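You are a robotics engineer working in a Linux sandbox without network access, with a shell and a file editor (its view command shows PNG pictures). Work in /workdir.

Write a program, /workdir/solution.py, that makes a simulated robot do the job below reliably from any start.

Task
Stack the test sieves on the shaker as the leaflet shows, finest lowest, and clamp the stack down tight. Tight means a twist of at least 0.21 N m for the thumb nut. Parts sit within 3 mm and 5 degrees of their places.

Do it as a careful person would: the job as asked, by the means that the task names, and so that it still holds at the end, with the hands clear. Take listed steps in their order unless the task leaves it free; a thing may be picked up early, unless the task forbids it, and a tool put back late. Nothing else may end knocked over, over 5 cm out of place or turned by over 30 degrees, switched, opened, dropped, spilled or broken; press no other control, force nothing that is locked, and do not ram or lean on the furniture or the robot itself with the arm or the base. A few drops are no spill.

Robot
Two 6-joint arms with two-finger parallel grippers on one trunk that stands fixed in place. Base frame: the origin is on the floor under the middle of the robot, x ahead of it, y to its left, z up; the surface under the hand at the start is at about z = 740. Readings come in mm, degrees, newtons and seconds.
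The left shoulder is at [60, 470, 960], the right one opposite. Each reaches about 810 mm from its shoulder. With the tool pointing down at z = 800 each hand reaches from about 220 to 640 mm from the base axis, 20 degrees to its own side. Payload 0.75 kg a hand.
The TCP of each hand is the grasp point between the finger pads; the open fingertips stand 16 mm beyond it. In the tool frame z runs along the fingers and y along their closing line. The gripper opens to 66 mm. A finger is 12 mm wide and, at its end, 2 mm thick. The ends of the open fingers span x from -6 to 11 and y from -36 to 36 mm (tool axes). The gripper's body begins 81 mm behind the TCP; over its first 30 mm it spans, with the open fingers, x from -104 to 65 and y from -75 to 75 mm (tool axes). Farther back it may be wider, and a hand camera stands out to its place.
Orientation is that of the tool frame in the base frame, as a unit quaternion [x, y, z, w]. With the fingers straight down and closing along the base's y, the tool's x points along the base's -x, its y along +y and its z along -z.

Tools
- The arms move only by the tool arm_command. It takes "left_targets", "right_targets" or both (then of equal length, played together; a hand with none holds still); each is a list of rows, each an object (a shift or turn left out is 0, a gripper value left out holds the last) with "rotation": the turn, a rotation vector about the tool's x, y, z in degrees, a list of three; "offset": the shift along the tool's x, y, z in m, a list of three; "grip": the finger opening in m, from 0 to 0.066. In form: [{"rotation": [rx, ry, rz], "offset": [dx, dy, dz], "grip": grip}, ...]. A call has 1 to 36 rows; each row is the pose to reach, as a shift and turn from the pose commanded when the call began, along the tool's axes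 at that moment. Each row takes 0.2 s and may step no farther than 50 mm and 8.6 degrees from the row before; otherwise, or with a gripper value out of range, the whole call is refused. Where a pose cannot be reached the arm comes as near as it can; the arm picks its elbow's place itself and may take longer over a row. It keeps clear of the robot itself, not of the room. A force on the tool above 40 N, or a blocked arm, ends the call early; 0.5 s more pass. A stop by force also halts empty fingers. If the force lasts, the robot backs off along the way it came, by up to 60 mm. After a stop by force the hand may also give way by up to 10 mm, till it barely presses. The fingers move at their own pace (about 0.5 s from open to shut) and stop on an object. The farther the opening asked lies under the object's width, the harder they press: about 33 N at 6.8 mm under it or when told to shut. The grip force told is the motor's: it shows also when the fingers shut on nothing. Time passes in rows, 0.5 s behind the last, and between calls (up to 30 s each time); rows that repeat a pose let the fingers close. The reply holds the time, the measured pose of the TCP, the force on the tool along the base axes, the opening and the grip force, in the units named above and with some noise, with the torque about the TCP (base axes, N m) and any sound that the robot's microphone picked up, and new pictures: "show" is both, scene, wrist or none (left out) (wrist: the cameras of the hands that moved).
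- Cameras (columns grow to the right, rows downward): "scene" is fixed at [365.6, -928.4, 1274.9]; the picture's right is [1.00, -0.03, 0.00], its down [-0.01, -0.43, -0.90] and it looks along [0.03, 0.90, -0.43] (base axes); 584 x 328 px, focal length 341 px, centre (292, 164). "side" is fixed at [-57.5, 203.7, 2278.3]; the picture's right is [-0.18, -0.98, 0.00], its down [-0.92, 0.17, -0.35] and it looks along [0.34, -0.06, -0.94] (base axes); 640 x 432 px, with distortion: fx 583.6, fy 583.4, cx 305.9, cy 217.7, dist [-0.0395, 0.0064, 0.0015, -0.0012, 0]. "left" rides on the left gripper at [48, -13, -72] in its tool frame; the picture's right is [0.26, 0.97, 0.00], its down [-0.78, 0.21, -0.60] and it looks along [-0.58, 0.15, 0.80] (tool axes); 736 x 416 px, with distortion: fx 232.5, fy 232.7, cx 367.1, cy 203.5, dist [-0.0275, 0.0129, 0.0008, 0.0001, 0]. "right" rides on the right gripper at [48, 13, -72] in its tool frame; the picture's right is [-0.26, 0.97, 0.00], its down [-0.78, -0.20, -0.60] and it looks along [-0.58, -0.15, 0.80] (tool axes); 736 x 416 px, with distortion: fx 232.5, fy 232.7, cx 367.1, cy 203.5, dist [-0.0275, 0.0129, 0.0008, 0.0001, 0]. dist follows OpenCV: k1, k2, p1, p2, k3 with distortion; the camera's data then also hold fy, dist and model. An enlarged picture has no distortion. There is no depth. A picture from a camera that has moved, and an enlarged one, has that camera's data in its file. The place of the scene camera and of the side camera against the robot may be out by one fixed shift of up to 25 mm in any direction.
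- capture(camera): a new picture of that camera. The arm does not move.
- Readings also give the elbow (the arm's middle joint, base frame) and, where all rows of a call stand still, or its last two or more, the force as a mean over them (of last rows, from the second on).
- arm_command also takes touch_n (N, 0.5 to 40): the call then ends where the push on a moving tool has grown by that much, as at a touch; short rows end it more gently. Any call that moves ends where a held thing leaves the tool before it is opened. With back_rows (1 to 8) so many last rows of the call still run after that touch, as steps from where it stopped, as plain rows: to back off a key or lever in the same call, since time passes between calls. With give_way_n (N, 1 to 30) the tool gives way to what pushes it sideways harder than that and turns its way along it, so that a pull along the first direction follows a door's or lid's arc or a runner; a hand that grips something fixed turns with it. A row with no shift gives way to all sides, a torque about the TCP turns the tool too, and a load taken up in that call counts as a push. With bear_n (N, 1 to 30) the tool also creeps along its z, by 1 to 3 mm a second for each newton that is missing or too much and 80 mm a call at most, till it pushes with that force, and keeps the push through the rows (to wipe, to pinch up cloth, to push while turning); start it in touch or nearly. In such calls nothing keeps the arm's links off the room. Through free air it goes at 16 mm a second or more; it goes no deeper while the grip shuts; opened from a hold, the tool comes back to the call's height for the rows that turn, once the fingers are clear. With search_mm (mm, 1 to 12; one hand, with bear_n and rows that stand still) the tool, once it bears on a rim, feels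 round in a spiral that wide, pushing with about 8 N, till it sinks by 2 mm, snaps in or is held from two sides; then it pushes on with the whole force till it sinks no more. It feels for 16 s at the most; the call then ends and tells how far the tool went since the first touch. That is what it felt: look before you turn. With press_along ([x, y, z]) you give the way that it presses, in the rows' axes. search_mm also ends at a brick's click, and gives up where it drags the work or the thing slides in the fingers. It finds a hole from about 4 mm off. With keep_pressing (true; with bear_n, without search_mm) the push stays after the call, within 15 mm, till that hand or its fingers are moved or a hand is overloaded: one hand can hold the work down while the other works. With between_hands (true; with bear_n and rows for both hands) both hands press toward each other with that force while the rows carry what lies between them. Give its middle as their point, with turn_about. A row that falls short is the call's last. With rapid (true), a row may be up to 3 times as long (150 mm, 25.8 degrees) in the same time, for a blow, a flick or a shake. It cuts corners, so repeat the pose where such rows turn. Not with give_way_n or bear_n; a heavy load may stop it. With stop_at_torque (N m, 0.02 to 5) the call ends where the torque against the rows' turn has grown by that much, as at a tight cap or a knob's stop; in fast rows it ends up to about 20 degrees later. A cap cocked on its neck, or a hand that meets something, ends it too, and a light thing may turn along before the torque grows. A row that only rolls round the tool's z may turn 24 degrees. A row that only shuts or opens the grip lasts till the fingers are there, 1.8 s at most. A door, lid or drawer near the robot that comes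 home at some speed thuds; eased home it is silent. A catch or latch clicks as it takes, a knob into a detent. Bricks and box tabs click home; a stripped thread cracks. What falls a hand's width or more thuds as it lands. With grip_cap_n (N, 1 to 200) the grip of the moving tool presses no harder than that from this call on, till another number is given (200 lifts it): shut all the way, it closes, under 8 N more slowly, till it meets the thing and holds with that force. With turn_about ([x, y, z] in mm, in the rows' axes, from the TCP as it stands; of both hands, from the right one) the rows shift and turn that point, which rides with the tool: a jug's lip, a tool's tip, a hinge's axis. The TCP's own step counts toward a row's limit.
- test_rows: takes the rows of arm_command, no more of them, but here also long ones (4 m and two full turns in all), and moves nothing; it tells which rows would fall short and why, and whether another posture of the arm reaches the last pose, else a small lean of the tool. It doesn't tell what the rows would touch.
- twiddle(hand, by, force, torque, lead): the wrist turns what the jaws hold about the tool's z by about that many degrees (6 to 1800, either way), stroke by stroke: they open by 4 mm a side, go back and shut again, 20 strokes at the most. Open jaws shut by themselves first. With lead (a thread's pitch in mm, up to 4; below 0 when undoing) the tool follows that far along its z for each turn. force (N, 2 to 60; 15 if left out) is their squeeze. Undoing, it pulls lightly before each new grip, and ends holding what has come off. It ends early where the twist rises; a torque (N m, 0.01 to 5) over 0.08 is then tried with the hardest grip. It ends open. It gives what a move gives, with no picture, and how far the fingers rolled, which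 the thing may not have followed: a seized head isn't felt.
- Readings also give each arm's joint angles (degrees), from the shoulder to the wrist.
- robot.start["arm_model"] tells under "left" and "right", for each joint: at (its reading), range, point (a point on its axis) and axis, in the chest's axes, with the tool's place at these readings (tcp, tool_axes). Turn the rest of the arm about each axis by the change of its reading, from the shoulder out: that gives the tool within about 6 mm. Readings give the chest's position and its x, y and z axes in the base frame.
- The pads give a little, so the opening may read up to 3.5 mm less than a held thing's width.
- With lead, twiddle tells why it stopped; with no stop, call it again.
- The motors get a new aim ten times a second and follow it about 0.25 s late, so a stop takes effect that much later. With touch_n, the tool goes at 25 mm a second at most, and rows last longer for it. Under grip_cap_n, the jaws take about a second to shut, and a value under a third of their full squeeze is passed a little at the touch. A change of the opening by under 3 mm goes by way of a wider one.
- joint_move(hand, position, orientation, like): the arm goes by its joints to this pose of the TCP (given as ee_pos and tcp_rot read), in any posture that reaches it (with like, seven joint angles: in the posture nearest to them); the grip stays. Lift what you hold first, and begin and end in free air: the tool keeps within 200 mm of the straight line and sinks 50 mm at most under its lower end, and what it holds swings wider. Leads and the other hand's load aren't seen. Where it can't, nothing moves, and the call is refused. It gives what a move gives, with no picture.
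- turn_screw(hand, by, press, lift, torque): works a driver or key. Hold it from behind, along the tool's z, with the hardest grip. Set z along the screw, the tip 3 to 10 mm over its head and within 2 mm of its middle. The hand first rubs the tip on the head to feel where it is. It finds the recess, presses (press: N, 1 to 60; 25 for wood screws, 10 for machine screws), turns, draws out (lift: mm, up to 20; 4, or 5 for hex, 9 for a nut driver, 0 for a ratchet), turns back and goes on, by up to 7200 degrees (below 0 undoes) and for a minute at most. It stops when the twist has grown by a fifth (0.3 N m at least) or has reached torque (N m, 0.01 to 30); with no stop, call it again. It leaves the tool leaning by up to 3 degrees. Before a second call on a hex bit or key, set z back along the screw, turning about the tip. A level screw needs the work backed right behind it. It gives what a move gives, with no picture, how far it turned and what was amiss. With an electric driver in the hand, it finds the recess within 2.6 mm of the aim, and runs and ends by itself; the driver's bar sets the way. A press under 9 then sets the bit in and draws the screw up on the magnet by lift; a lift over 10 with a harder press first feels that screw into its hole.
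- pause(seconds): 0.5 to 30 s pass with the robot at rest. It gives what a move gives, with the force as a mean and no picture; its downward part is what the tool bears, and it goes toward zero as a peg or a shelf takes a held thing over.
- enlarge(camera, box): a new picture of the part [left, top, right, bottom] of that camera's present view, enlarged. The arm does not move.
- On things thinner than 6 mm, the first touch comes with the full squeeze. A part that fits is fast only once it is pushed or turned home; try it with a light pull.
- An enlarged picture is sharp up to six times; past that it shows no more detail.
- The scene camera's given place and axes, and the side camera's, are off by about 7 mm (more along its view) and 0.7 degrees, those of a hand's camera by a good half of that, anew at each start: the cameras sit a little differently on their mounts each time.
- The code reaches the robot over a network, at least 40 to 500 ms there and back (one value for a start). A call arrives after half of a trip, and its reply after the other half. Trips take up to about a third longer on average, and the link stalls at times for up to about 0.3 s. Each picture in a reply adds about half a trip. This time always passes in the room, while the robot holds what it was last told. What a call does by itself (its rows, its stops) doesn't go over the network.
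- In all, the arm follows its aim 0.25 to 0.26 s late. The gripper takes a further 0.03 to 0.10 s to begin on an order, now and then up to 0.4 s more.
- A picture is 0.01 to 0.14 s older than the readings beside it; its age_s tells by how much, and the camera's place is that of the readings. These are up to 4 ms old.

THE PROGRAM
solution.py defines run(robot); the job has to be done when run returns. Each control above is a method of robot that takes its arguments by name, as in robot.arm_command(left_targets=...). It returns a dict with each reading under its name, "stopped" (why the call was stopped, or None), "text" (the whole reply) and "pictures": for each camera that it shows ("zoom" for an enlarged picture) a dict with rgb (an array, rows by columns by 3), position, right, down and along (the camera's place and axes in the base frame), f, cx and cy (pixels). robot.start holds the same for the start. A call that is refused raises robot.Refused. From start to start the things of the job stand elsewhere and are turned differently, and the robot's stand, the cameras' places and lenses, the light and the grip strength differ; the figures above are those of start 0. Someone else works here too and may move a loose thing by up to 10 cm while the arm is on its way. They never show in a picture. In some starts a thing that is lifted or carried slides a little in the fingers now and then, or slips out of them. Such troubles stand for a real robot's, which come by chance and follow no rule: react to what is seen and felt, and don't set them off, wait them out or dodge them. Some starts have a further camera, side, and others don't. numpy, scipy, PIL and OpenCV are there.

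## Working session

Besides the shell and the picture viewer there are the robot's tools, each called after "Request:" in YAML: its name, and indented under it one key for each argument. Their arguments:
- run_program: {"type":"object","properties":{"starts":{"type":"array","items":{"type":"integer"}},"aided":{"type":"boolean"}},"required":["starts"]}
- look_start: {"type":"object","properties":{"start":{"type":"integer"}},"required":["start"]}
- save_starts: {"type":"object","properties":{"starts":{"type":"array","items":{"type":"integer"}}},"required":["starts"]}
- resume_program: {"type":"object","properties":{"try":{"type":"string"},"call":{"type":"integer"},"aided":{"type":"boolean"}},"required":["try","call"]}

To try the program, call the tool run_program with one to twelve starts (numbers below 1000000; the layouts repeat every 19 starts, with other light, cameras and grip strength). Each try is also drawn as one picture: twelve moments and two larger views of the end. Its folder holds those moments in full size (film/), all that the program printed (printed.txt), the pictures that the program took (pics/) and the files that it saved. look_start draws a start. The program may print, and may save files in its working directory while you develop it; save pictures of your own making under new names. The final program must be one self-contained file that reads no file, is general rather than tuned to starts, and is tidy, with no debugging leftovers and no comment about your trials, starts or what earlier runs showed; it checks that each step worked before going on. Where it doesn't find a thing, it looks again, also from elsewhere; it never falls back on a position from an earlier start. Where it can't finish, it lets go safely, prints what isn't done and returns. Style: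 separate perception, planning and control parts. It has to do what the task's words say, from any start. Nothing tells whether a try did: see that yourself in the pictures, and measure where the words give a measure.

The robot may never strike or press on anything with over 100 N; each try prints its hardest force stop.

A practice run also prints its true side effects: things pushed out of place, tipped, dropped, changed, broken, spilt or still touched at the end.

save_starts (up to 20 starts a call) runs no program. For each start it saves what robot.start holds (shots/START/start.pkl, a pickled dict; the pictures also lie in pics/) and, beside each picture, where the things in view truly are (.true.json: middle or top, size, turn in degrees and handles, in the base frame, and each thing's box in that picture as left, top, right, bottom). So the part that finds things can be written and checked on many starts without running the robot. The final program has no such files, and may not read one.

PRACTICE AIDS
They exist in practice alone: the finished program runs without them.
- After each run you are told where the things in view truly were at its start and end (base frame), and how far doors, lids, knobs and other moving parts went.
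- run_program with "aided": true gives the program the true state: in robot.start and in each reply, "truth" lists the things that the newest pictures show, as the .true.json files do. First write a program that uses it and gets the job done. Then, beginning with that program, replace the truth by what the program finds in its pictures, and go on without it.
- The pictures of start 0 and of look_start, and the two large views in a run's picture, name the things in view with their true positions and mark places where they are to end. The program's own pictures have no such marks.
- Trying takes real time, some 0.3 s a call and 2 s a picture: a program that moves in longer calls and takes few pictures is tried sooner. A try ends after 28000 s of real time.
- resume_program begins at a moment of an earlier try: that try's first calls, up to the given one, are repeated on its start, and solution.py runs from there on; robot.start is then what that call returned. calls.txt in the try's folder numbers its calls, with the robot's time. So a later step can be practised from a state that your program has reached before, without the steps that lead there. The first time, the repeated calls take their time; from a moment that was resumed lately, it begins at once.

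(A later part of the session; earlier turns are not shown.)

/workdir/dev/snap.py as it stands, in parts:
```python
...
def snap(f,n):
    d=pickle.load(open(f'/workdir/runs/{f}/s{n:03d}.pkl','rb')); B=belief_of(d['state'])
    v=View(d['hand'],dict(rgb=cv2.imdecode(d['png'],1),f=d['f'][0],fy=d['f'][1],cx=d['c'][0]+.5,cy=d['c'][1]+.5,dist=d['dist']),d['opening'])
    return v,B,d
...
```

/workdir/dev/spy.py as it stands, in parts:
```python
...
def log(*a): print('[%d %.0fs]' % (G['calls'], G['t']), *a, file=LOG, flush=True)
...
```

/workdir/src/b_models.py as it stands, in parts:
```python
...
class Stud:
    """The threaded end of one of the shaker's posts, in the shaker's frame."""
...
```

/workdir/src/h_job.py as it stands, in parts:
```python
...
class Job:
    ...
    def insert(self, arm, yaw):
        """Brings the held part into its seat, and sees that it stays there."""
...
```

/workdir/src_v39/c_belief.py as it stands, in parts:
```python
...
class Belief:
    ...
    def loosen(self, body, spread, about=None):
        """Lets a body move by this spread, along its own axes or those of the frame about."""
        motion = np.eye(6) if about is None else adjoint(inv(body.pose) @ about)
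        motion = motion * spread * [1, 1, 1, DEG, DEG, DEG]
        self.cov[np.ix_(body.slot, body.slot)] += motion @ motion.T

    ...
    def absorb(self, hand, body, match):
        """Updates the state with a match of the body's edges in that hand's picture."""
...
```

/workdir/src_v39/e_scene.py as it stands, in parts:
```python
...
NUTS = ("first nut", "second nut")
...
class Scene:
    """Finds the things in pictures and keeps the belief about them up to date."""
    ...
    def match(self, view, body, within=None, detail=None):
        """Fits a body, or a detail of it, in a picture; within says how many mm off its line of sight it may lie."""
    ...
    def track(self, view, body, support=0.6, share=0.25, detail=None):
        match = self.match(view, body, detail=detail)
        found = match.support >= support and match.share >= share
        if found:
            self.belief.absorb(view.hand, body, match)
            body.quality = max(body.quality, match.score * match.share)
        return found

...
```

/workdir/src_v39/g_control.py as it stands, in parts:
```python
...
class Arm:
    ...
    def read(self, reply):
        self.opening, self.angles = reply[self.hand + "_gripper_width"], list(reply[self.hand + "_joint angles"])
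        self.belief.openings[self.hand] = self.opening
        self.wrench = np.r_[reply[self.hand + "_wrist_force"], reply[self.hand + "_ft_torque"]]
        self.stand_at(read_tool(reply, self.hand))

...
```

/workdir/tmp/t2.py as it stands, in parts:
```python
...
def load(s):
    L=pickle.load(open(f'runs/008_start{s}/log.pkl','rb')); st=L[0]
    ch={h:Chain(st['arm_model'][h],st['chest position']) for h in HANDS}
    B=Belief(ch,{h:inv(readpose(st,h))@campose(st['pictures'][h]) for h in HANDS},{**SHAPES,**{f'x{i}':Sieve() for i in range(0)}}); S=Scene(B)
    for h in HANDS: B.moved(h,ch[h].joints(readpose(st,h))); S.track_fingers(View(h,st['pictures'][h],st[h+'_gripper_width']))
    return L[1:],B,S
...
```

View /workdir/tmp/a.png

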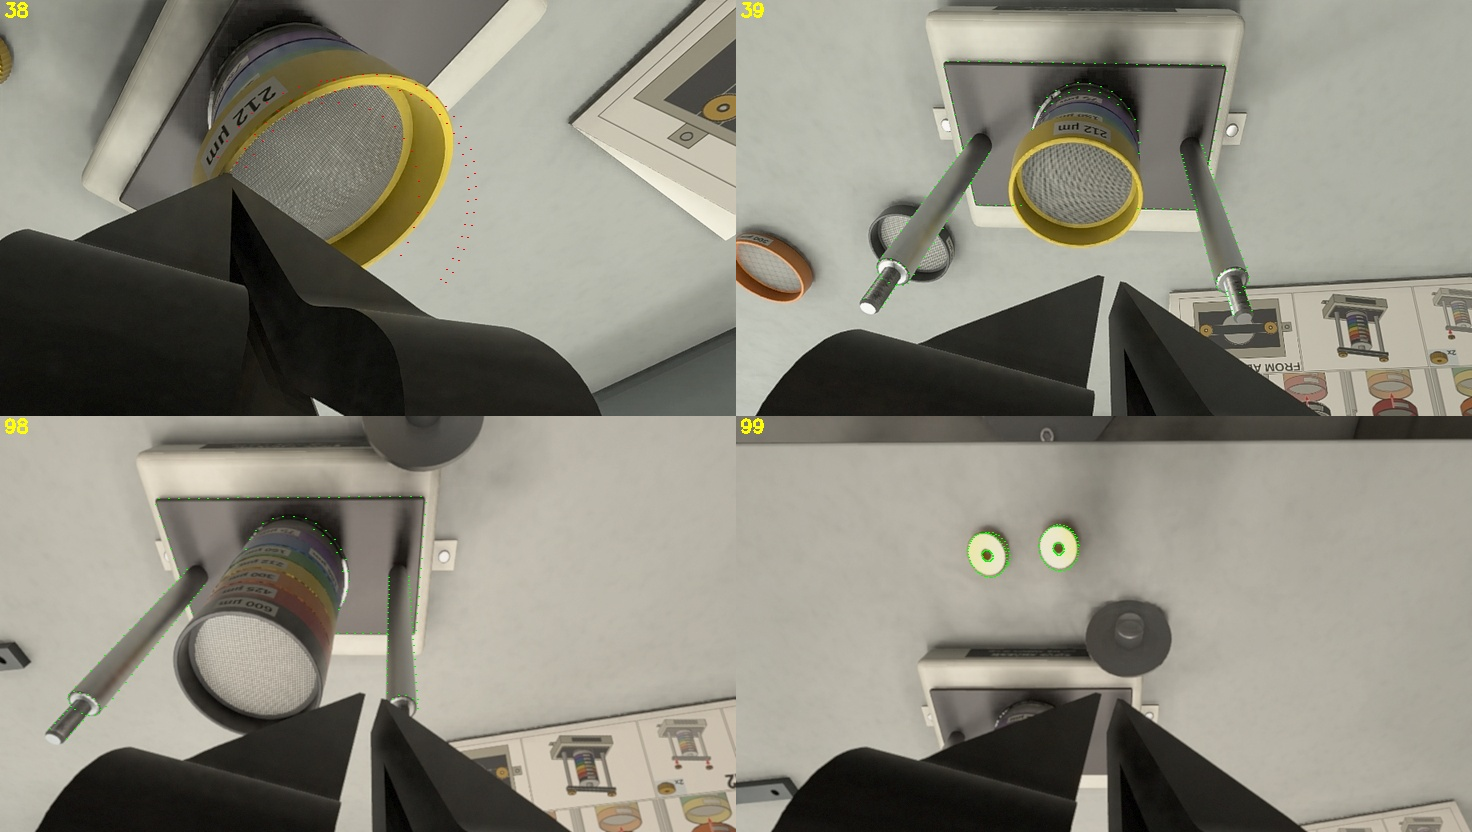

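View /workdir/runs/041_start111/film.png

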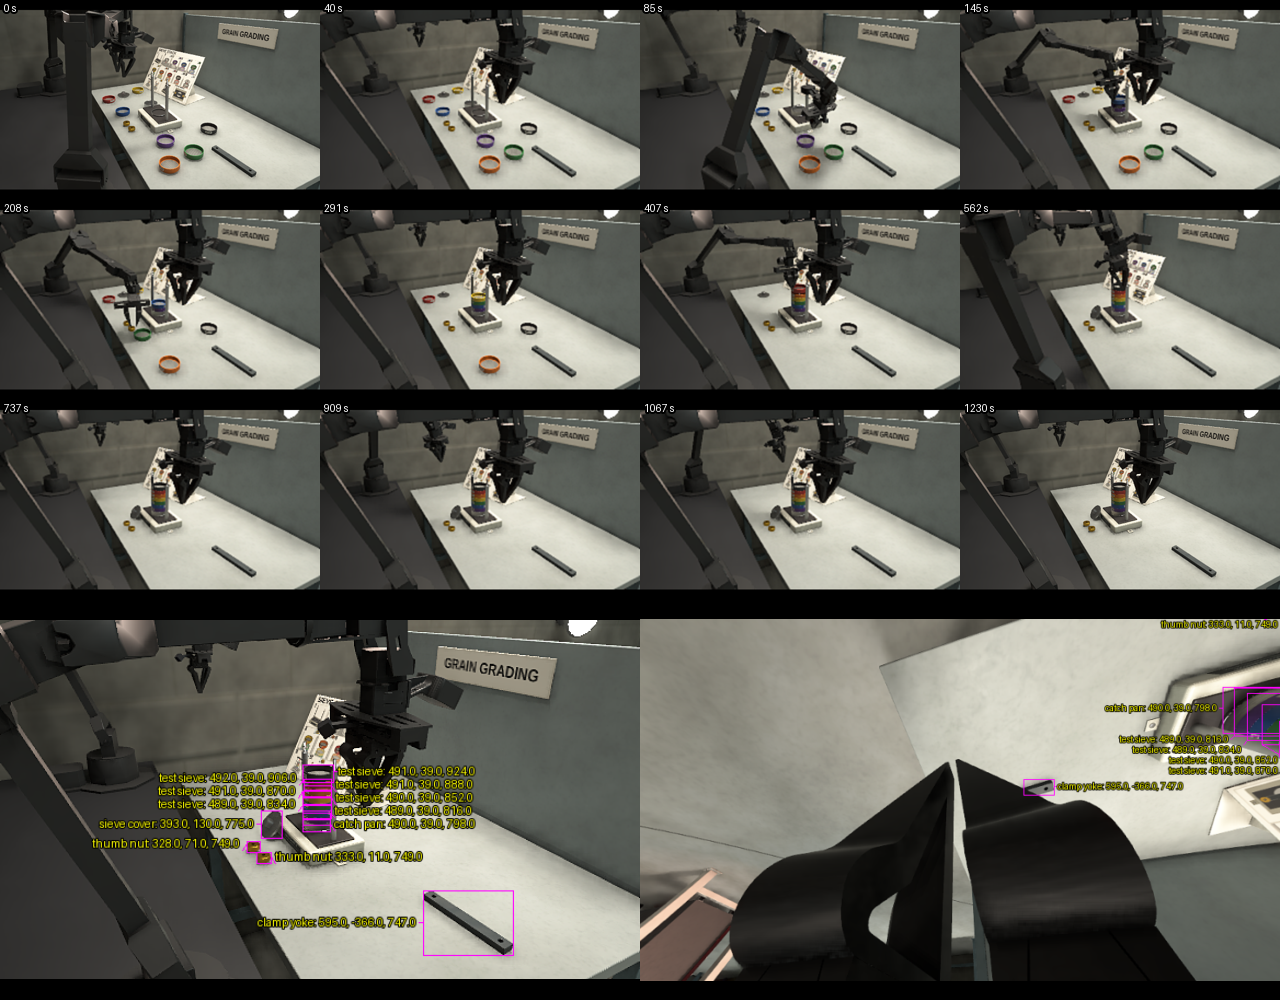

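```bash
cd /workdir; cat > tmp/slips.py <<'E'
import pickle, glob, re, numpy as np, os
np.set_printoptions(precision=0, suppress=True)
tot=0
for f in sorted(glob.glob('runs/0*/moves.pkl')):
    d=os.path.dirname(f)
    try: M=pickle.load(open(f,'rb'))
    except Exception as e: continue
    L=open(d+'/log.txt').read().splitlines()
    picks=[(int(re.match(r'\[(\d+)',l).group(1)),l.split()[-2]) for l in L if re.match(r'\[\d+ \d+s\]  pick',l)]
    tot+=len(picks)
    ev=0
    for i,(c,name,k,r) in enumerate(M):
        if r.get('stopped') and 'left the tool' in r['stopped']:
            h='left' if 'left hand' in r['stopped'] else 'right'
            # find grip
            j=i
            while j>0 and not (M[j][1]=='arm_command' and M[j][2].get(h+'_targets') and M[j][2][h+'_targets'][-1].get('grip')==0): j-=1
            g=M[j][3]; what=[p for cc,p in picks if cc<=c][-1:]
            print(d[5:],c,what,h,'dt %.1f'%(r['time']-g['time']),'from',np.array(g[h+'_ee_pos']),'at',np.array(r[h+'_ee_pos']),'gripF',g[h+'_grasp_force'],r['stopped'][:18],'thud' if 'thud' in r['text'] else '', len(k.get(h+'_targets',[])))
print(tot)
E
python tmp/slips.py; cat src/f_plan.py
```

```text
# ---------------------------------------------------------------- planning

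def box_points(low, high, spacing):
    """Points on the faces of a box."""
    axes = [np.linspace(a, b, 2 + int((b - a) / spacing)) for a, b in zip(low, high)]
    points = np.stack(np.meshgrid(*axes), -1).reshape(-1, 3)
    return points[((points == low) | (points == high)).any(1)]


def gripper_points(opening):
    """Points on the gripper, in the tool frame."""
    points = [box_points((-30, -75, -105), (30, 75, -81), 9), box_points((-104, -22, -150), (-30, 22, -108), 9),
              box_points((40, -25, -92), (66, 25, -68), 9), box_points((-38, -45, -215), (38, 45, -105), 16)]
    for rise, side in itertools.product(np.arange(0, 95, 6.0), (-1, 1)):
        y = sorted(side * (opening / 2 + np.array([0, Fingers.thickness + 0.47 * rise])))
        points.append(box_points((max(-30, Fingers.far - 0.38 * rise), y[0], Fingers.tip - rise),
                                 (min(30, Fingers.near + 0.33 * rise), y[1], Fingers.tip - rise), 9))
    return np.unique(np.vstack(points), axis=0)


class Grip:
    """A way to hold a part: which hand, how it leans, and its spin about the part's upright axis."""

    def __init__(self, hand, shape, twist, lean, spin):
        self.hand, self.shape, self.twist, self.lean, self.spin = hand, shape, twist, lean, spin
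        self.style = hand, twist, lean

    def spun(self, spin):
        return Grip(self.hand, self.shape, self.twist, self.lean, spin)

    def tool(self, pose):
        """The tool's pose on a part at pose; the spin counts from the base's x.

        Leaning fingers grip higher, so that their lowest corner stays as high.
        """
        higher = shift(z=5 * (math.cos(self.lean) + abs(math.sin(self.lean)) - 1))
        return (pose @ turn_z(self.spin - heading(pose)) @ shift(*self.shape.pinch) @ higher
                @ tool_down(self.twist, self.lean) @ inv(Fingers.pinch))


class Move:
    """One pick and place: the grip, the turn on the way, and the spot on the table if it is only a stopover."""

    def __init__(self, cost, grip, turn, spot=None):
        self.cost, self.grip, self.turn, self.spot = cost, grip, turn, spot


class Planner:
    SPINS = np.arange(24) * 15 * DEG
    WIDE, ROOMY = 30.0, 12.0
    BEAM = block((-500, -2000, 0), (176, 2000, 865))
    STACKED = [prism(Sieve.radius, 0, 155), block((-12, -95, 172), (12, 95, 204))]

    def __init__(self, belief):
        self.belief, self.bodies = belief, belief.bodies
        self.clouds, self.reserved, self.shunned, self.backdrop, self.busy = {}, [], [], None, None

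    @contextmanager
    def minding(self, hand):
        """Plans made inside keep clear of this arm, where it is now."""
        self.busy = hand
        try:
            yield
        finally:
            self.busy = None

    def shun(self, hand, tool):
        """Makes a pose that led to trouble dearer, so that the next try goes another way."""
        self.shunned.append((hand, tool))

    def fence(self):
        """The leaflet leans back behind the parts on the left: marks that space as one to stay out of."""
        x, y = self.bodies["shaker"].pose[:2, 3]
        back = max([x + 120] + [body.pose[0, 3] + min(body.shape.radius, 40) for body in self.belief.known()
                               if body.pose[1, 3] > y + 60]) + 25 - x
        slope = 28 * DEG
        self.backdrop = np.array([[-math.cos(slope), 0, math.sin(slope), back * math.cos(slope) + 45 * math.sin(slope)],
                                  [0, -1, 0, 0], [0, 0, 1, -225]])

    def gap(self, points, skip=()):
        """How far these points stay from the things that stand about, up to WIDE."""
        least = self.WIDE
        for body in self.belief.known():
            if body.holder or body in skip:
                continue
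            shaker = body.name == "shaker"
            local = carry(inv(body.pose), points[points[:, 2] < body.pose[2, 3] + (230 if shaker else 0) + 1.5 * self.WIDE])
            if shaker and len(local) and self.backdrop is not None:
                behind = distance_to(self.backdrop, local).min()
                least = min(least, max(behind, 18 + behind / 3))
            local = local[(abs(local[:, :2]) < body.shape.radius + self.WIDE).all(1)]
            if len(local):
                solids = body.shape.solids + (self.reserved if shaker else [])
                least = min(least, *(distance_to(solid, local).min() for solid in solids))
        return least

    def clearance(self, hand, q, opening, skip=(), table=False):
        """How far the hand, its forearm and its load stay from other things, and from the robot's beam."""
        size = 4 * math.ceil(opening / 4)
        if size not in self.clouds:
            self.clouds[size] = gripper_points(size)
        tool, frames = self.belief.tool(hand, q), self.belief.chains[hand].frames(q)
        forearm = np.linspace(frames[2, :3, 3], frames[3, :3, 3], 24)
        side = 35 * frames[2, :3, 1]
        points = [carry(tool, self.clouds[size])] + [forearm + k * side - (0, 0, 40) for k in (-1, -0.5, 0, 0.5, 1)]
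        for load in self.belief.known():
            if load.holder == hand:
                top = load.shape.stencil[::3, :3]
                points.append(carry(tool @ load.pose, np.r_[top, top * (1, 1, 0) - (0, 0, load.shape.height)]))
        points = np.vstack(points)
        gaps = [self.gap(points, skip), distance_to(self.BEAM, points).min(), points[:, 2].min() - TABLE_Z if table else self.WIDE]
        if self.busy == OTHER[hand]:
            gaps.append(cdist(points, self.belief.chains[self.busy].bones(self.belief.postures[self.busy])).min() - 90)
        return min(gaps)

    def cost(self, hand, tool, opening, skip=(), rises=(0, 30), least=4.0):
        """What it costs to stand at this pose and straight above it; infinite where that cannot be done."""
        chain, total = self.belief.chains[hand], 0.0
        if chain.too_far(tool):
            return math.inf
        postures = [self.belief.posture_for(hand, shift(z=rise) @ tool, 1) for rise in rises]
        if min(map(chain.room, postures)) < 2.5 * DEG:
            return math.inf
        for q in postures:
            gap = self.clearance(hand, q, opening, skip=skip)
            if gap < least:
                return math.inf
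            total += (max(0, 20 - gap) / 10) ** 2 + (max(0, 22 * DEG - chain.room(q, 12 * DEG)) / (10 * DEG)) ** 2 + 0.03 * q[5] ** 2
        return total / len(rises) + sum(4 for side, bad in self.shunned if side == hand and norm(bad[:3, 3] - tool[:3, 3]) < 55
                                        and norm(to_step(inv(bad) @ tool)[3:]) < 20 * DEG)

    def grips(self, shape, spins):
        return [Grip(hand, shape, twist, lean * DEG, spin)
                for hand, twist, lean, spin in itertools.product(HANDS, shape.twists, shape.leans, spins)]

    def grip_cost(self, body, grip, pose, rises=(0, 30)):
        blind = 2.0 if body.name not in RINGS and grip.lean < 0 else 0.0
        return self.cost(grip.hand, grip.tool(pose), grip.shape.opening, (body,), rises) + (grip.lean / (32 * DEG)) ** 2 + blind

    def ranked(self, body, grips, pose, rises=(0, 30)):
        costs = [(self.grip_cost(body, grip, pose, rises), grip) for grip in grips]
        return sorted((pair for pair in costs if pair[0] < math.inf), key=lambda pair: pair[0])

    def spins_on(self, body, pose):
        return heading(pose) + (np.array([0, math.pi]) if body.shape.period else self.SPINS)

    def spins_for(self, body, end_spin, end):
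        """The spins at which to take a part so that it comes to lie as end does."""
        if body.shape.period or body.label_known:
            return end_spin - heading(end) + heading(body.pose) + np.array([0, math.pi])
        return self.SPINS

    def spots(self, body, effort):
        """Free places on the table round the shaker, with their crowding; effort says which come first."""
        x, y = self.bodies["shaker"].pose[:2, 3]
        radius = min(body.shape.radius, 60)
        disc = np.vstack([circle(r, TABLE_Z + 6, 16)[:, :3] for r in (radius, radius / 2, 1)])
        places = np.array(list(itertools.product(np.arange(-185, 70, 17) + x, np.arange(-340, 400, 17) + y)))
        gaps = np.array([self.gap(disc + (*place, 0), (body,)) for place in places])
        order = 2.5 * (self.WIDE - gaps) + [effort(place) for place in places]
        order[gaps < 11] = math.inf
        while order.min() < math.inf:
            best = order.argmin()
            yield upright(*places[best], TABLE_Z + body.shape.height), ((self.WIDE - gaps[best]) / 15) ** 2
            order[norm(places - places[best], axis=1) < 40] = math.inf

    def resting_place(self, hand, body):
        """A free place on the table, near by, where the hand can put down what it holds."""
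        now = self.belief.place(body)
        for spot, _ in self.spots(body, lambda place: norm(place - now[:2, 3])):
            for turn in sorted(wrap(self.SPINS[::2]), key=abs):
                pose = spot @ turn_z(heading(now) + turn)
                if self.cost(hand, pose @ inv(body.pose), body.shape.opening) < 4:
                    return pose
        raise Trouble(f"no free place to put the {body.name} down")

    def move(self, body, seat, endings):
        """The next move toward the seat, if there is one; endings are the grips that work there, with their costs."""
        best, costs = Move(math.inf, None, 0), {}
        for cost, ending in endings:
            for spin in self.spins_for(body, ending.spin, seat) if cost < best.cost else ():
                total = cost + self.kept_cost(costs, body, ending.spun(spin), body.pose)
                if total < best.cost:
                    best = Move(total, ending.spun(spin), ending.spin - spin)
        if endings and best.cost > endings[0][0] + 5:
            best = min(best, self.stopover(body, seat, endings), key=lambda move: move.cost)
        return best if best.grip else None

    def kept_cost(self, costs, body, grip, pose):
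        key = grip.style, round(grip.spin / DEG) % 360
        if key not in costs:
            costs[key] = self.grip_cost(body, grip, pose)
        return costs[key]

    def lies(self, body, grips, pose, spot):
        """The cheapest move between pose and spot for each way that the part may lie at the spot."""
        best, costs = {}, {}
        for (cost, grip), spin in itertools.product(grips, self.SPINS):
            lie = round((heading(pose) + spin - grip.spin) / DEG) % 180 if body.shape.period or body.label_known else 0
            cost += self.kept_cost(costs, body, grip.spun(spin), spot)
            if cost < (best[lie].cost if lie in best else math.inf):
                best[lie] = Move(cost, grip, spin - grip.spin, spot)
        return best

    def stopover(self, body, seat, endings):
        """A move to a place on the table from which the part can be taken to its seat."""
        def varied(grips):
            styles = list(dict.fromkeys(grip.style for _, grip in grips))
            styles = [style for hand in HANDS for style in [style for style in styles if style[0] == hand][:5]]
            return [pair for pair in grips if pair[1].style in styles]

        best = Move(math.inf, None, 0)
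        picks = varied(self.ranked(body, self.grips(body.shape, self.spins_on(body, body.pose)), body.pose))
        if not picks:
            return best
        shoulders = [self.belief.chains[grips[0][1].hand].shoulder[:2] for grips in (picks, endings)]
        spots = self.spots(body, lambda place: max(480, *(norm(place - shoulder) for shoulder in shoulders)))
        for tried, (spot, crowding) in enumerate(itertools.islice(spots, 30)):
            if best.grip and tried > 4:
                break
            onward = self.lies(body, varied(endings), seat, spot)
            for lie, move in self.lies(body, picks if onward else [], body.pose, spot).items():
                move.cost += 1.5 + crowding + (onward[lie].cost if lie in onward else math.inf)
                best = min(best, move, key=lambda move: move.cost)
        return best

    def margin(self, grip, pose, skip):
        """The room for error in a grip on a part at pose: to the things around, or to the joints' limits."""
        chain, tool = self.belief.chains[grip.hand], grip.tool(pose)
        if chain.too_far(tool):
            return -math.inf
        q = self.belief.posture_for(grip.hand, tool, 1)
        room = 3.5 * chain.room(q) / DEG
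        return room if room < -10 else min(room, self.clearance(grip.hand, q, grip.shape.opening, skip=skip))

    def handy(self, body, margin=ROOMY):
        """Whether a part can be gripped with this margin once the stack is built and the other parts are gone."""
        loose = [other for other in self.belief.known() if other.name != "shaker" and not other.placed]
        self.reserved = self.STACKED
        found = any(self.margin(grip, body.pose, loose) >= margin for grip in self.grips(body.shape, self.spins_on(body, body.pose)))
        self.reserved = []
        return found

    def removal(self, body):
        """A move that takes a part to a free place at the front, if it can be gripped well where it is."""
        picks = [(cost, grip) for cost, grip in self.ranked(body, self.grips(body.shape, self.spins_on(body, body.pose)), body.pose)
                 if self.margin(grip, body.pose, (body,)) >= self.ROOMY][:8]
        if not picks:
            return None
        shoulder, front = self.belief.chains[picks[0][1].hand].shoulder[:2], self.bodies["shaker"].pose[0, 3]
        spots = self.spots(body, lambda place: max(480, norm(place - shoulder)) + 3 * max(0, place[0] - front))
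        moves = [(move.cost + crowding, move) for spot, crowding in itertools.islice(spots, 5)
                 for move in self.lies(body, picks, body.pose, spot).values()]
        if not moves:
            raise Trouble(f"no free place for the {body.name}")
        return min(moves, key=lambda pair: pair[0])[1]

    def hooking(self, ring):
        """The roomiest grip that hooks a far ring, if any does, and where it sets in, from the ring's middle."""
        def setting(grip, angles):
            side, swerve, lean = np.clip(angles, (-720, -Hook.swerve, -52), (720, Hook.swerve, 52)) * DEG
            grip, aside = Grip(grip.hand, Hook, grip.twist, lean, side + swerve), Hook.aside * toward(side)
            return max(self.margin(grip, shift(*ring.pose[:3, 3] + aside), (ring,)), -99), grip, aside

        seeds = [(grip, np.array([side, grip.spin, grip.lean]) / DEG) for side in self.SPINS
                 for grip in self.grips(Hook, (-Hook.swerve * DEG, Hook.swerve * DEG))]
        found = []
        for grip, angles in sorted(seeds, key=lambda seed: -setting(*seed)[0])[:6]:
            simplex = angles - np.r_[np.zeros((1, 3)), np.diag((10, 8, 3) * np.sign(angles + 0.1))]
            found.append(setting(grip, minimize(lambda x: -setting(grip, x)[0], angles, method="Nelder-Mead",
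                                                options={"initial_simplex": simplex, "maxfev": 80}).x))
        margin, grip, aside = max(found, key=lambda option: option[0])
        return grip if margin > 3 else None, aside

    def rake_grip(self, yoke):
        """The best grip for taking up the yoke as a rake."""
        def cost(grip):
            arc = Rake.arc(grip.tool(yoke.pose), yoke.pose @ turn_z(grip.spin - heading(yoke.pose)),
                           Rake.raised, Rake.raised_lean - grip.lean)
            return abs(grip.lean) + sum(self.cost(grip.hand, tool, Rake.opening, (yoke,)) for tool in arc[::4])

        grip = min(self.grips(Rake, self.spins_on(yoke, yoke.pose)), key=cost)
        if cost(grip) == math.inf:
            raise Trouble("the yoke cannot be taken by its end")
        return grip

    def raking(self, yoke, body, length=75.0):
        """The next pull with the held yoke that brings a part nearer: its course, the yoke's pitch and skew, and the way."""
        hand, best = yoke.holder, (math.inf, None)
        inward = (self.belief.chains[hand].shoulder - body.pose[:3, 3]) * (1, 1, 0)
        rim = carry(body.pose, circle(body.shape.radius, 10 - body.shape.height, 24)[:, :3])
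        for course in sorted(np.arange(48) * 7.5 * DEG, key=lambda course: -toward(course) @ inward)[:24]:
            way = length * toward(course)
            lane = self.gap(np.vstack([rim + share * way for share in np.linspace(0.2, 1, 6)]), (body,))
            effort = ((self.WIDE - lane) / 10) ** 2 - 6 * toward(course) @ inward / norm(inward)
            for pitch, skew in itertools.product(np.array([72, 64, 56, 48, 40]) * DEG, np.arange(-32, 33, 8) * DEG) if lane > 5 else ():
                total = effort + (skew / (24 * DEG)) ** 2 + (pitch / (16 * DEG) - 4) ** 2 / 2
                tool = Rake.behind(body, course, pitch, skew) @ inv(yoke.pose)
                for step in (0, 0, 0), (0, 0, 35), way / 2, way:
                    if total < best[0]:
                        total += self.cost(hand, shift(*step) @ tool, Yoke.width, (body,), (0,), 8)
                best = min(best, (total, (course, pitch, skew), way), key=lambda option: option[0])
        if best[1] is None:
            raise Trouble(f"no free way to draw the {body.name} out")
        return best[1:]

    def sweep(self, nut):
        """The best way to turn a nut on its stud: grips that follow each other clockwise."""
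        best, spins = (math.inf, None), np.arange(150, -151, -10) * DEG
        for hand, lean in itertools.product(HANDS, [lean for lean in Nut.leans if lean >= 0]):
            grips = [Grip(hand, nut.shape, 0, lean * DEG, spin) for spin in spins]
            costs = [self.cost(hand, grip.tool(nut.pose), Nut.opening, (nut,), (8, 0), 1) for grip in grips]
            runs = [(np.mean(costs[a:b]) + max(costs[a:b]) / 2 + 30 / (b - a - 1) + (lean / 32) ** 2, grips[a:b])
                    for a, b in itertools.combinations(range(len(spins) + 1), 2) if 5 < b - a < 20]
            best = min(best, *runs, key=lambda run: run[0])
        if best[1] is None:
            raise Trouble(f"no room to turn the {nut.name}")
        return best[1]

    def viewpoint(self, hand, target, opening, slant, distances, dislike):
        """A tool pose for a look at the target, and its cost.

        The line of sight slants by this angle from the fingers; dislike gives a cost for the eye's place.
        """
        x, y, _ = target - self.belief.chains[hand].shoulder
        ahead, mount, best = math.atan2(y, x), self.belief.mount(hand), (math.inf, None)
        for (far, distance), lean, swing in itertools.product(enumerate(distances), (22, 8, 36), (0, -30, 30, -60, 60)):
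            tool = tool_down(ahead + swing * DEG, lean * DEG)
            ray = (tool @ turn_y(-slant))[:3, 2]
            eye = target - distance * ray
            effort = 0.8 * far + abs(lean - 22) / 25 + abs(swing) / 100 + dislike(eye)
            if effort < best[0]:
                tool[:3, 3] = eye - (tool @ mount)[:3, 3]
                effort += self.cost(hand, tool, opening, rises=(0,), least=18)
                effort += (self.WIDE - self.gap(np.linspace(target - 60 * ray, eye, 30))) / 12
                best = min(best, (effort, tool), key=lambda pair: pair[0])
        return best

    def straight(self, hand, start, end):
        """Postures along the straight line between two tool poses, without the first."""
        step = to_step(inv(start) @ end)
        count = 1 + int(max(norm(step[:3]) / 15, norm(step[3:]) / (8 * DEG)))
        return [self.belief.posture_for(hand, blend(start, end, (i + 1) / count)) for i in range(count)]

    def route(self, hand, goal, opening):
        """Postures that take the tool to goal well clear of everything, by way of one free pose near each end."""
        chain, start = self.belief.chains[hand], self.belief.tool(hand)
        end = self.belief.posture_for(hand, goal)
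        if chain.room(end) < 1.5 * DEG:
            self.shun(hand, goal)
            raise Trouble("a pose is out of reach")
        ends = [self.clearance(hand, q, opening, table=True) for q in (self.belief.postures[hand], end)]

        def risk(path, floor):
            if min(map(chain.room, path)) < min(1.5 * DEG, chain.room(self.belief.postures[hand]) - DEG):
                return math.inf
            gaps = np.array([self.clearance(hand, q, opening, table=True) for q in path])
            return math.inf if gaps.min() < floor else (np.maximum(0, 24 - gaps) ** 2).sum()

        def ways_out(pose, gap):
            inward = (chain.shoulder - pose[:3, 3]) * (1, 1, 0)
            inward /= norm(inward)
            high = max(0, 1045 - pose[2, 3])
            steps = [(0, 0, 40), (0, 0, 90), (-80, 0, 25), (-110, 0, 70), 50 * inward + (0, 0, 50), 130 * inward + (0, 0, 70),
                     40 * inward + (0, 0, high), 130 * inward + (0, 0, high), (-110, 0, high)]
            sidesteps = [100 * toward(angle) + (0, 0, 45) for angle in self.SPINS[::3]] if gap < self.WIDE else []
            found = [(0.0, [self.belief.posture_for(hand, pose)])]
            for step, detour in [(step, 0) for step in steps] + [(step, 250) for step in sidesteps]:
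                path = found[0][1] + self.straight(hand, pose, shift(*step) @ pose)
                found.append((detour + norm(step) + risk(path[1:], min(gap - 1.5, 8)), path))
            return [way for way in found if way[0] < math.inf]

        def span(a, b):
            return norm((a - b) * (450, 400, 300, 150, 150, 60))

        options = sorted(((out + into + span(a[-1], b[-1]), a, b) for (out, a), (into, b)
                          in itertools.product(ways_out(start, ends[0]), ways_out(goal, ends[1]))), key=lambda way: way[0])
        best, best_path = math.inf, None
        for length, a, b in options:
            if length > best:
                break
            middle = list(np.linspace(a[-1], b[-1], 2 + int(span(a[-1], b[-1]) / 15))[1:])
            length += risk(middle, min(min(ends) - 1.5, 8))
            if length < best:
                best, best_path = length, a[1:] + middle + b[-2::-1]
        if best_path is None:
            self.shun(hand, start)
            self.shun(hand, goal)
            raise Trouble("no free way for the arm")
        return best_path

Traceback (most recent call last):
  File "/workdir/tmp/slips.py", line 8, in <module>
    L=open(d+'/log.txt').read().splitlines()
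      ~~~~^^^^^^^^^^^^^^
FileNotFoundError: [Errno 2] No such file or directory: 'runs/005_start0/log.txt'
```

```bash
cd /workdir; sed -i "s|    L=open(d+'/log.txt')|    if not os.path.exists(d+'/log.txt'): continue\n    L=open(d+'/log.txt')|" tmp/slips.py; python tmp/slips.py; grep -c "is not in the hand" runs/0*/log.txt | grep -v ":0"
```

```text
009_start0 96 ['purple'] left dt 5.2 from [308.   5. 772.] at [395. 100. 875.] gripF 33.3 stopped in row 15   15
028_start13 371 ['yoke'] right dt 5.2 from [ 395. -444.  760.] at [ 423. -390.  864.] gripF 32.8 stopped in row 8 (  22
035_start0 181 ['pan'] left dt 5.9 from [504. 371. 765.] at [472. 366. 976.] gripF 33.0 stopped in row 9 (  31
035_start11 1143 ['pan'] left dt 56.5 from [528. 281. 775.] at [538. 283. 803.] gripF 32.4 stopped (left hand  0
035_start12 44 ['pan'] left dt 33.4 from [452. 292. 768.] at [565. 329. 788.] gripF 32.7 stopped (left hand  0
039_start36 54 ['pan'] left dt 5.5 from [591. 396. 766.] at [478. 371. 869.] gripF 21.7 stopped in row 8 (  19
041_start100 211 ['red'] left dt 8.0 from [377. 481. 767.] at [403. 114. 982.] gripF 25.2 stopped in row 21  thud 22
041_start102 483 ['nut'] left dt 3.2 from [419. -59. 762.] at [421. -62. 801.] gripF 32.8 stopped in row 1 (  19
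041_start104 152 ['yellow'] left dt 11.1 from [553. 276. 769.] at [455.  78. 912.] gripF 32.7 stopped in row 31   31
041_start111 376 ['cover'] left dt 6.3 from [434. 453. 769.] at [353. 418. 874.] gripF 19.9 stopped in row 9 (  25
041_start111 396 ['cover'] left dt 7.1 from [379. 458. 769.] at [426. 160. 975.] gripF 19.9 stopped in row 16  thud 23
766
runs/028_start16/log.txt:2
runs/028_start5/log.txt:1
runs/035_start12/log.txt:1
runs/039_start40/log.txt:1
```

```bash
cd /workdir; cat dev/snap.py; cat tmp/q1.py; sed -n '/^\[335 423s\] MOVE/,/^\[441/p' runs/041_start108/log.txt | grep -v "track \(stud\|shaker\)" | cut -c1-330 | tail -n +22 | head -90
```

```text
"""loads a saved look"""
from lib import *
class FakeChain(Chain):
    def __init__(s,d): s.__dict__.update(d)
def belief_of(S):
    B=Belief({h:FakeChain(S['chains'][h]) for h in HANDS},S['mounts'],SHAPES); B.errors=S['errors']; B.postures=S['postures']; B.cov=S['cov']; B.openings=S.get('openings',{h:S['arms'][h]['opening'] for h in HANDS})
    for n,d in S['bodies'].items(): B.bodies[n].__dict__.update(d)
    return B
def snap(f,n):
    d=pickle.load(open(f'/workdir/runs/{f}/s{n:03d}.pkl','rb')); B=belief_of(d['state'])
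    v=View(d['hand'],dict(rgb=cv2.imdecode(d['png'],1),f=d['f'][0],fy=d['f'][1],cx=d['c'][0]+.5,cy=d['c'][1]+.5,dist=d['dist']),d['opening'])
    return v,B,d
def sixs(T): s=to_step(T); return np.r_[s[:3],s[3:]/DEG]
import pickle,sys,numpy as np
from numpy.linalg import inv
np.set_printoptions(precision=1,suppress=True,linewidth=200)
for f in sys.argv[1:]:
    S=pickle.load(open(f+'/mark_end.pkl','rb'));B=S['bodies'];sh=B['shaker']['pose']
    print(f[-12:],' '.join('%s'%(inv(sh)@B[n]['pose'])[:2,3] for n in ("pan", "purple", "blue", "green", "yellow", "orange", "red", "black","cover","yoke") if B[n]['pose'] is not None))
[355 452s] MOVE yoke  left twist 0 lean -46 spin 91 turn -1 cost 9.0 None 0.0s
[355 452s]  pick yoke left
[355 452s]  park right
[358 462s]   look 85 left [ 48.  33. 655. 376.]
[358 462s]     track yoke OK sup 0.86 sh 1.00 sc 0.54 [ 1.33  1.28  0.81  0.    0.11 -0.79]
[360 464s]   dock [ -0.99  -0.15 -26.55   0.03   0.17  -0.72] -> [-1.94  0.71 -0.5  -0.3   0.08  0.1 ]
[361 464s]   look 86 left None
[361 464s]     track yoke OK sup 0.80 sh 1.00 sc 0.49 [ 0.38  0.41 -0.19 -0.04  0.19 -0.14]
[362 465s]   sink 17.3 [ 1.16 -2.45  1.85 -0.28 -0.5  -0.33] F [-1.5   2.1   3.8   0.13 -0.04  0.09] w 44.1
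[365 467s]   look 87 left None
[365 467s]     track yoke OK sup 0.97 sh 0.39 sc 0.77 [ 1.85 -0.1   7.17  1.5   5.88  0.5 ]
[365 467s]  insert left 
[366 472s]  watcher left 
[368 476s]   look 88 left None
[368 476s]     track yoke OK sup 1.00 sh 0.39 sc 0.87 [-0.83 -0.11  0.48 -0.64 -0.47 -0.31]
[368 476s]     track black FAIL sup 0.00 sh 0.05 sc -inf [-0.  0.  0.  0.  0. -0.]
[368 476s]     track cover FAIL sup 0.00 sh 0.10 sc -inf [ 0.  0.  0.  0. -0. -0.]
[369 476s]   look 89 right [280. 187. 537. 332.]
[369 476s]     track black OK sup 0.80 sh 0.37 sc 0.58 [ 0.77  0.69  0.11  0.01 -0.04  0.02]
[369 476s]     track cover OK sup 0.92 sh 0.97 sc 0.64 [-0.28 -0.08 -0.55 -0.1  -0.05  0.02]
[369 476s]     track yoke OK sup 0.99 sh 0.61 sc 0.75 [-0.35 -1.12  0.3  -1.22 -1.57 -0.23]
[369 476s]  watcher left 
[371 479s]   look 90 left None
[371 479s]     track yoke OK sup 1.00 sh 0.38 sc 0.88 [ 0.15  0.02  0.12 -0.07  0.45  0.04]
[371 479s]     track black FAIL sup 0.00 sh 0.05 sc -inf [-0.  0.  0. -0.  0.  0.]
[371 479s]     track cover FAIL sup 0.00 sh 0.10 sc -inf [-0.  0.  0. -0.  0.  0.]
[372 479s]   look 91 right [310. 207. 525. 329.]
[372 479s]     track black FAIL sup 0.00 sh 0.05 sc -inf [-0.  0.  0. -0.  0. -0.]
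[372 479s]     track cover OK sup 0.88 sh 0.59 sc 0.62 [-0.03 -0.36 -0.63 -0.17  0.12  0.03]
[372 479s]     track yoke OK sup 1.00 sh 0.53 sc 0.74 [-0.56 -0.07  0.1  -0.4  -0.44 -0.07]
[374 482s]   dock [ -3.27   0.75 -12.85  -2.45   1.54   0.48] -> [ 1.32 -1.45  1.22  0.3  -0.44  0.22]
[375 482s]   look 92 left None
[375 482s]     track yoke OK sup 1.00 sh 0.38 sc 0.89 [ 0.18 -0.06  0.2   0.05  0.46  0.09]
[375 482s]     track black FAIL sup 1.00 sh 0.08 sc 0.58 [-0.    0.4   0.2   0.03  0.   -0.01]
[375 482s]     track cover OK sup 1.00 sh 0.13 sc 0.65 [-0.29  0.32 -0.18  0.01  0.05  0.06]
[376 482s]   look 93 right [311. 193. 523. 313.]
[376 482s]     track black OK sup 0.77 sh 0.22 sc 0.51 [ 0.09  0.17 -0.09  0.    0.02  0.01]
[376 482s]     track cover OK sup 0.90 sh 0.86 sc 0.63 [-0.07 -0.23 -0.12 -0.01 -0.04  0.01]
[376 482s]     track yoke OK sup 0.96 sh 0.52 sc 0.73 [-0.4  -0.1  -0.39 -0.16 -0.42 -0.04]
[378 484s]   dock [ 2.68 -0.4  -0.38  0.24 -0.26  0.33] -> [-1.94 -0.89 -0.53  0.11 -0.35  0.17]
[380 486s]   dock [-1.94 -0.89 -0.53  0.11 -0.35  0.17] -> [ 0.18  0.21 -0.29  0.29 -0.08 -0.02]
[381 486s]   look 94 left None
[381 486s]     track yoke OK sup 1.00 sh 0.38 sc 0.90 [ 0.26 -0.01  0.13 -0.    0.42  0.08]
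[381 486s]     track black FAIL sup 1.00 sh 0.07 sc 0.60 [ 0.05  0.28  0.13  0.01 -0.01  0.01]
[381 486s]     track cover OK sup 1.00 sh 0.12 sc 0.59 [-0.38  0.3  -0.14 -0.    0.    0.05]
[382 486s]   look 95 right [309. 193. 521. 312.]
[382 486s]     track black OK sup 0.79 sh 0.22 sc 0.53 [ 0.02  0.09 -0.05  0.01  0.03 -0.  ]
[382 486s]     track cover OK sup 0.93 sh 0.86 sc 0.65 [-0.11 -0.09 -0.06  0.01 -0.02 -0.01]
[382 486s]     track yoke OK sup 0.99 sh 0.54 sc 0.72 [ 0.19 -0.18 -1.44  0.08 -0.76 -0.14]
[384 488s]   dock [ 1.73  0.87  1.01 -0.15 -0.17  0.33] -> [-1.29 -0.55  0.79 -0.57 -0.46  0.08]
[386 490s]   dock [-1.29 -0.55  0.79 -0.57 -0.46  0.08] -> [-0.17 -0.24 -0.8  -0.25 -0.42  0.4 ]
[387 491s]   sink 6.8 [ 0.42  0.97 -3.3   0.45 -0.07  0.02] F [10.1  -4.5   8.7   0.21  0.2   0.08] w 23.7
[388 494s]    REPLY arm_command stopped in row 2 (left hand): it sank and bears again, or is held from two sides; the commanded pose is now the measured one ['the left tool went since the first touch: [1.8, 0.2, -21.1]', 'stopped in row 2 (left hand): it sank and bears again, or is held from two sides; the commanded pose is now 
[389 495s]   FEEL [  1.55   0.37 -20.8 ]
[390 496s]   sink 6.0 [-0.66  0.16 -5.92  0.4   0.42 -0.08] F [10.6  -5.2   6.    0.18  0.22  0.07] w 23.7
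[391 497s]   sink 6.4 [-0.19  0.04 -6.29  0.29  0.14  0.11] F [ 7.9  -2.1   9.3   0.31  0.33  0.02] w 23.4
[392 498s]  LOWER yoke False
[392 498s]  watcher left 
[394 501s]   look 96 left None
[394 501s]     track yoke OK sup 1.00 sh 0.38 sc 0.88 [ 0.28 -0.02  0.41  0.05 -0.03  0.24]
[394 501s]     track black FAIL sup 0.00 sh 0.07 sc -inf [ 0.  0.  0.  0. -0. -0.]
[394 501s]     track cover OK sup 0.93 sh 0.13 sc 0.60 [-0.2   0.03 -0.05  0.    0.01  0.  ]
[395 501s]   look 97 right [279. 190. 544. 340.]
[395 501s]     track black OK sup 0.78 sh 0.44 sc 0.56 [ 0.43  0.89 -0.06  0.06 -0.07  0.02]
[395 501s]     track cover OK sup 0.87 sh 0.91 sc 0.59 [ 0.22 -0.11 -0.41 -0.08 -0.07 -0.02]
[395 501s]     track yoke OK sup 1.00 sh 0.61 sc 0.75 [ 0.51 -0.37  0.4   0.2  -0.52  0.04]
[397 503s]   dock [-1.35 -1.46 -1.36 -0.71 -0.94 -0.27] -> [-1.76 -0.97 -1.05  0.08 -0.19 -0.14]
[399 505s]   dock [-1.76 -0.97 -1.05  0.08 -0.19 -0.14] -> [ 0.17 -0.06  0.66 -0.   -0.13  0.27]
[400 506s]   sink 5.3 [-0.82 -0.21 -1.17  0.63 -0.21 -0.36] F [ 5.9  -3.8   0.5   0.    0.2  -0.08] w 23.5
[401 507s]   sink 24.7 [-0.79  0.48 -2.27  0.21  0.33 -0.05] F [ 9.1  -5.8   5.3   0.31  0.09 -0.01] w 23.5
[401 507s]  LOWER yoke True
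[401 507s]  release yoke [-0.   -1.44  1.27 -0.    0.83  0.14]
[404 509s]   look 98 left None
[404 509s]     track yoke OK sup 0.97 sh 0.90 sc 0.81 [0.08 0.11 0.75 0.81 0.61 0.15]
[404 509s]  rests True [-0.03  0.1   0.63  0.43  0.54  0.13]
[404 509s]  stack second nut
[404 509s] MOVE second nut  right twist 0 lean 30 spin 15 turn 30 cost 2.7 None 0.3s
[404 509s]  pick second nut right
[404 509s]  park left
[407 518s]   look 99 right [160.   0. 578. 236.]
[407 518s]     track second nut OK sup 1.00 sh 1.00 sc 0.84 [ 0.16  0.35 -0.02  0.02 -0.04  0.01]
[409 520s]   dock [  0.84   0.58 -21.96   0.61  -0.44   0.17] -> [ 0.19 -0.8  -5.83 -0.51  0.09  0.06]
[410 520s]   look 100 right [149.   1. 590. 251.]
[410 520s]     track second nut OK sup 1.00 sh 1.00 sc 0.86 [ 0.01  0.08 -0.    0.   -0.02  0.  ]
[412 521s]   dock [-0.12 -0.45 -5.46 -0.65  0.21  0.1 ] -> [ 0.55 -0.16 -0.15 -0.88  0.24 -0.08]
[413 522s]   sink 17.1 [ 0.6   0.99  0.99  0.07 -0.18  0.05] F [ 0.6   0.1   3.4  -0.08  0.05 -0.02] w 50.0
[416 524s]   look 101 right [162.  45. 604. 295.]
[416 524s]     track second nut OK sup 1.00 sh 0.74 sc 0.84 [ 0.06 -1.19  0.21 -0.41 -0.23  0.01]
[416 524s]  insert right 
[417 529s]  watcher right 
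```

```bash
cd /workdir; cat > tmp/w1.py <<'E'
import sys; sys.path.insert(0,'/workdir/dev')
from snap import *
import glob
f=sys.argv[1]
for n in range(int(sys.argv[2]),int(sys.argv[3])+1):
    try: v,B,d=snap(f,n)
    except FileNotFoundError: break
    sc=Scene(B); sh=B.bodies['shaker']; out=[]
    if not B.bodies['cover'].placed: continue
    ok=sc.track(v,sh,0.7,0.04)
    for y in (-78,78): sc.track(v,sh,0.7,0.15,Stud(y))
    for nm in ('yoke',)+NUTS:
        if B.bodies[nm].placed: sc.track(v,B.bodies[nm],.7,.12)
    for nm in ('cover','black'):
        b=B.bodies[nm]; B.loosen(b,(3,3,0,0,0,0)); m=sc.match(v,b)
        if m.share>.12 and m.support>.7:
            B.absorb(v.hand,b,m); out.append('%s %s sh %.2f sc %.2f'%(nm,(inv(sh.pose)@b.pose)[:2,3].round(1),m.share,m.score))
    if out: print(n,d['state']['calls'],v.hand,*out)
E
python tmp/w1.py 041_start108 78 140; python tmp/q1.py runs/041_*
```

```text
89 369 right cover [-1.3 -2. ] sh 0.97 sc 0.64 black [-1.1 -1.4] sh 0.33 sc 0.60
91 372 right cover [-2.1 -1.6] sh 0.59 sc 0.61
92 375 left cover [-1.2 -0.6] sh 0.13 sc 0.66
93 376 right cover [-1.1 -1.4] sh 0.86 sc 0.64 black [-0.6 -1.6] sh 0.21 sc 0.57
94 381 left cover [-1.6 -1. ] sh 0.13 sc 0.64
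95 382 right cover [-1.  -1.3] sh 0.86 sc 0.65 black [-0.5 -1.4] sh 0.21 sc 0.59
96 394 left cover [-1.1 -1.2] sh 0.13 sc 0.61
97 395 right cover [-0.9 -2.5] sh 0.92 sc 0.59 black [-0.9 -1.9] sh 0.41 sc 0.56
98 404 left cover [-0.  -3.5] sh 0.33 sc 0.70
102 419 right cover [-0.6 -4.8] sh 0.47 sc 0.73 black [-1.1 -4.1] sh 0.23 sc 0.68
104 422 right cover [-0.2 -3. ] sh 0.47 sc 0.72 black [-0.7 -2.5] sh 0.25 sc 0.65
106 426 right cover [-0.2 -4.2] sh 0.51 sc 0.70 black [-0.7 -3.5] sh 0.27 sc 0.70
108 438 right cover [-0.3 -4.1] sh 0.47 sc 0.73 black [-0.7 -3.5] sh 0.28 sc 0.68
109 441 right cover [ 0. -4.] sh 0.43 sc 0.62 black [-0.7  1. ] sh 0.22 sc 0.58
110 470 right cover [-0.1 -4.8] sh 0.47 sc 0.67 black [-0.6  1.3] sh 0.20 sc 0.62
111 495 right cover [-0.  -4.7] sh 0.47 sc 0.69 black [-0.7  1.4] sh 0.20 sc 0.61
112 520 right cover [-0.2 -4. ] sh 0.44 sc 0.71 black [-0.5 -3.3] sh 0.25 sc 0.59
113 545 right cover [-0.2 -3.9] sh 0.42 sc 0.63 black [-0.6 -3.5] sh 0.25 sc 0.59
114 563 right cover [-0.1 -3.8] sh 0.41 sc 0.66 black [-0.5 -3.2] sh 0.25 sc 0.57
118 601 left cover [-0.3 -4.3] sh 0.47 sc 0.73 black [-0.8 -4.5] sh 0.29 sc 0.60
120 604 left cover [-0.5 -2.9] sh 0.47 sc 0.72 black [-0.9 -3.4] sh 0.27 sc 0.58
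122 608 left cover [-0.4 -3.1] sh 0.47 sc 0.75 black [-0.8 -3.6] sh 0.27 sc 0.58
124 614 left cover [-0.4 -3.6] sh 0.50 sc 0.78 black [-0.8 -3.8] sh 0.28 sc 0.59
041_start100 [ 0.4 -0.1] [0.3 0. ] [ 0.5 -0.7] [ 0.5 -0.8] [-0.1 -0.7] [2.1 2. ] [2.2 1.6] [0.7 0.8] [0.7 0.4] [ 0.2 -0.2]
041_start102 [-0.2  0.6] [-0.4  0.8] [-0.3  0.9] [ 0.4 -0.9] [ 0.2 -0.5] [0.4 0.4] [-0.4  0.7] [1.1 0.4] [0.1 1. ] [ 0.3 -0.2]
041_start103 [ 0.4 -0.1] [ 0.4 -0.3] [0.7 0.1] [0.6 0. ] [-0.4 -0.1] [ 0.2 -0.2] [-0.1 -0.2] [-0.5 -0.4] [-0.9 -0.3] [0.2 0. ]
041_start104 [0.4 0.1] [0.4 0.6] [0.4 0.4] [0.1 0.6] [ 140.7 -345.9] [-130.3  315.6] [ 107.4 -178. ] [ 45.2 477.5] [-149.7 -459.4]
041_start105 [ 0.5 -0.2] [ 0.  -0.4] [-0.7 -0.6] [-0.1 -0.4] [-0.5 -0.4] [-0.7 -0.4] [ 0.  -0.6] [-1.3 -0.8] [-2.3 -0.5] [1.  0.3]
041_start108 [ 0.2 -0.6] [ 0.5 -0.8] [ 0.2 -0.8] [ 0.7 -0.8] [ 0.2 -1.4] [-0.  -1.1] [-0.7 -1.3] [-0.6 -1.4] [-0.7 -1.7] [ 0.4 -0.3]
041_start110 [-0.5  0.2] [-0.8 -0.4] [-0.9  0.3] [-0.5 -0.4] [0.2 1.3] [-0.3  0.4] [ 0.  -0.2] [ 0.3 -0.6] [ 0.1 -1. ] [ 0.7 -0.6]
041_start111 [0.2 0.2] [ 0.3 -0.2] [ 0.  -0.1] [-1.2 -1.2] [-1.5 -0.9] [ 0.2 -0.4] [-0.1 -0.2] [ 0.4 -0.3] [ 106.7 -405.3]
041_start113 [ 0.2 -0.2] [ 0.4 -0.6] [ 0.1 -0.2] [-0.3 -0.7] [-0.2 -0.4] [ 0.  -0.5] [ 0.2 -1.2] [-0.3 -0.9] [-0.5 -1.3] [ 0.6 -0.1]
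/041_start98 [ 0.7 -0. ] [0.5 0.2] [ 1.  -0.1] [ 0.6 -0.4] [ 0.2 -0.1] [0.6 0.1] [0.2 0.1] [0.2 0.6] [0.4 0.2] [ 0.6 -0.4]
/041_start99 [ 0.5 -0.1] [-0.5 -0.4] [-0.4 -1. ] [ 0.4 -1.3] [ 0.2 -1.4] [ 0.4 -1. ] [ 0.9 -1. ] [ 1.7 -1.1] [ 1.6 -0.7] [ 0.2 -0.6]
```

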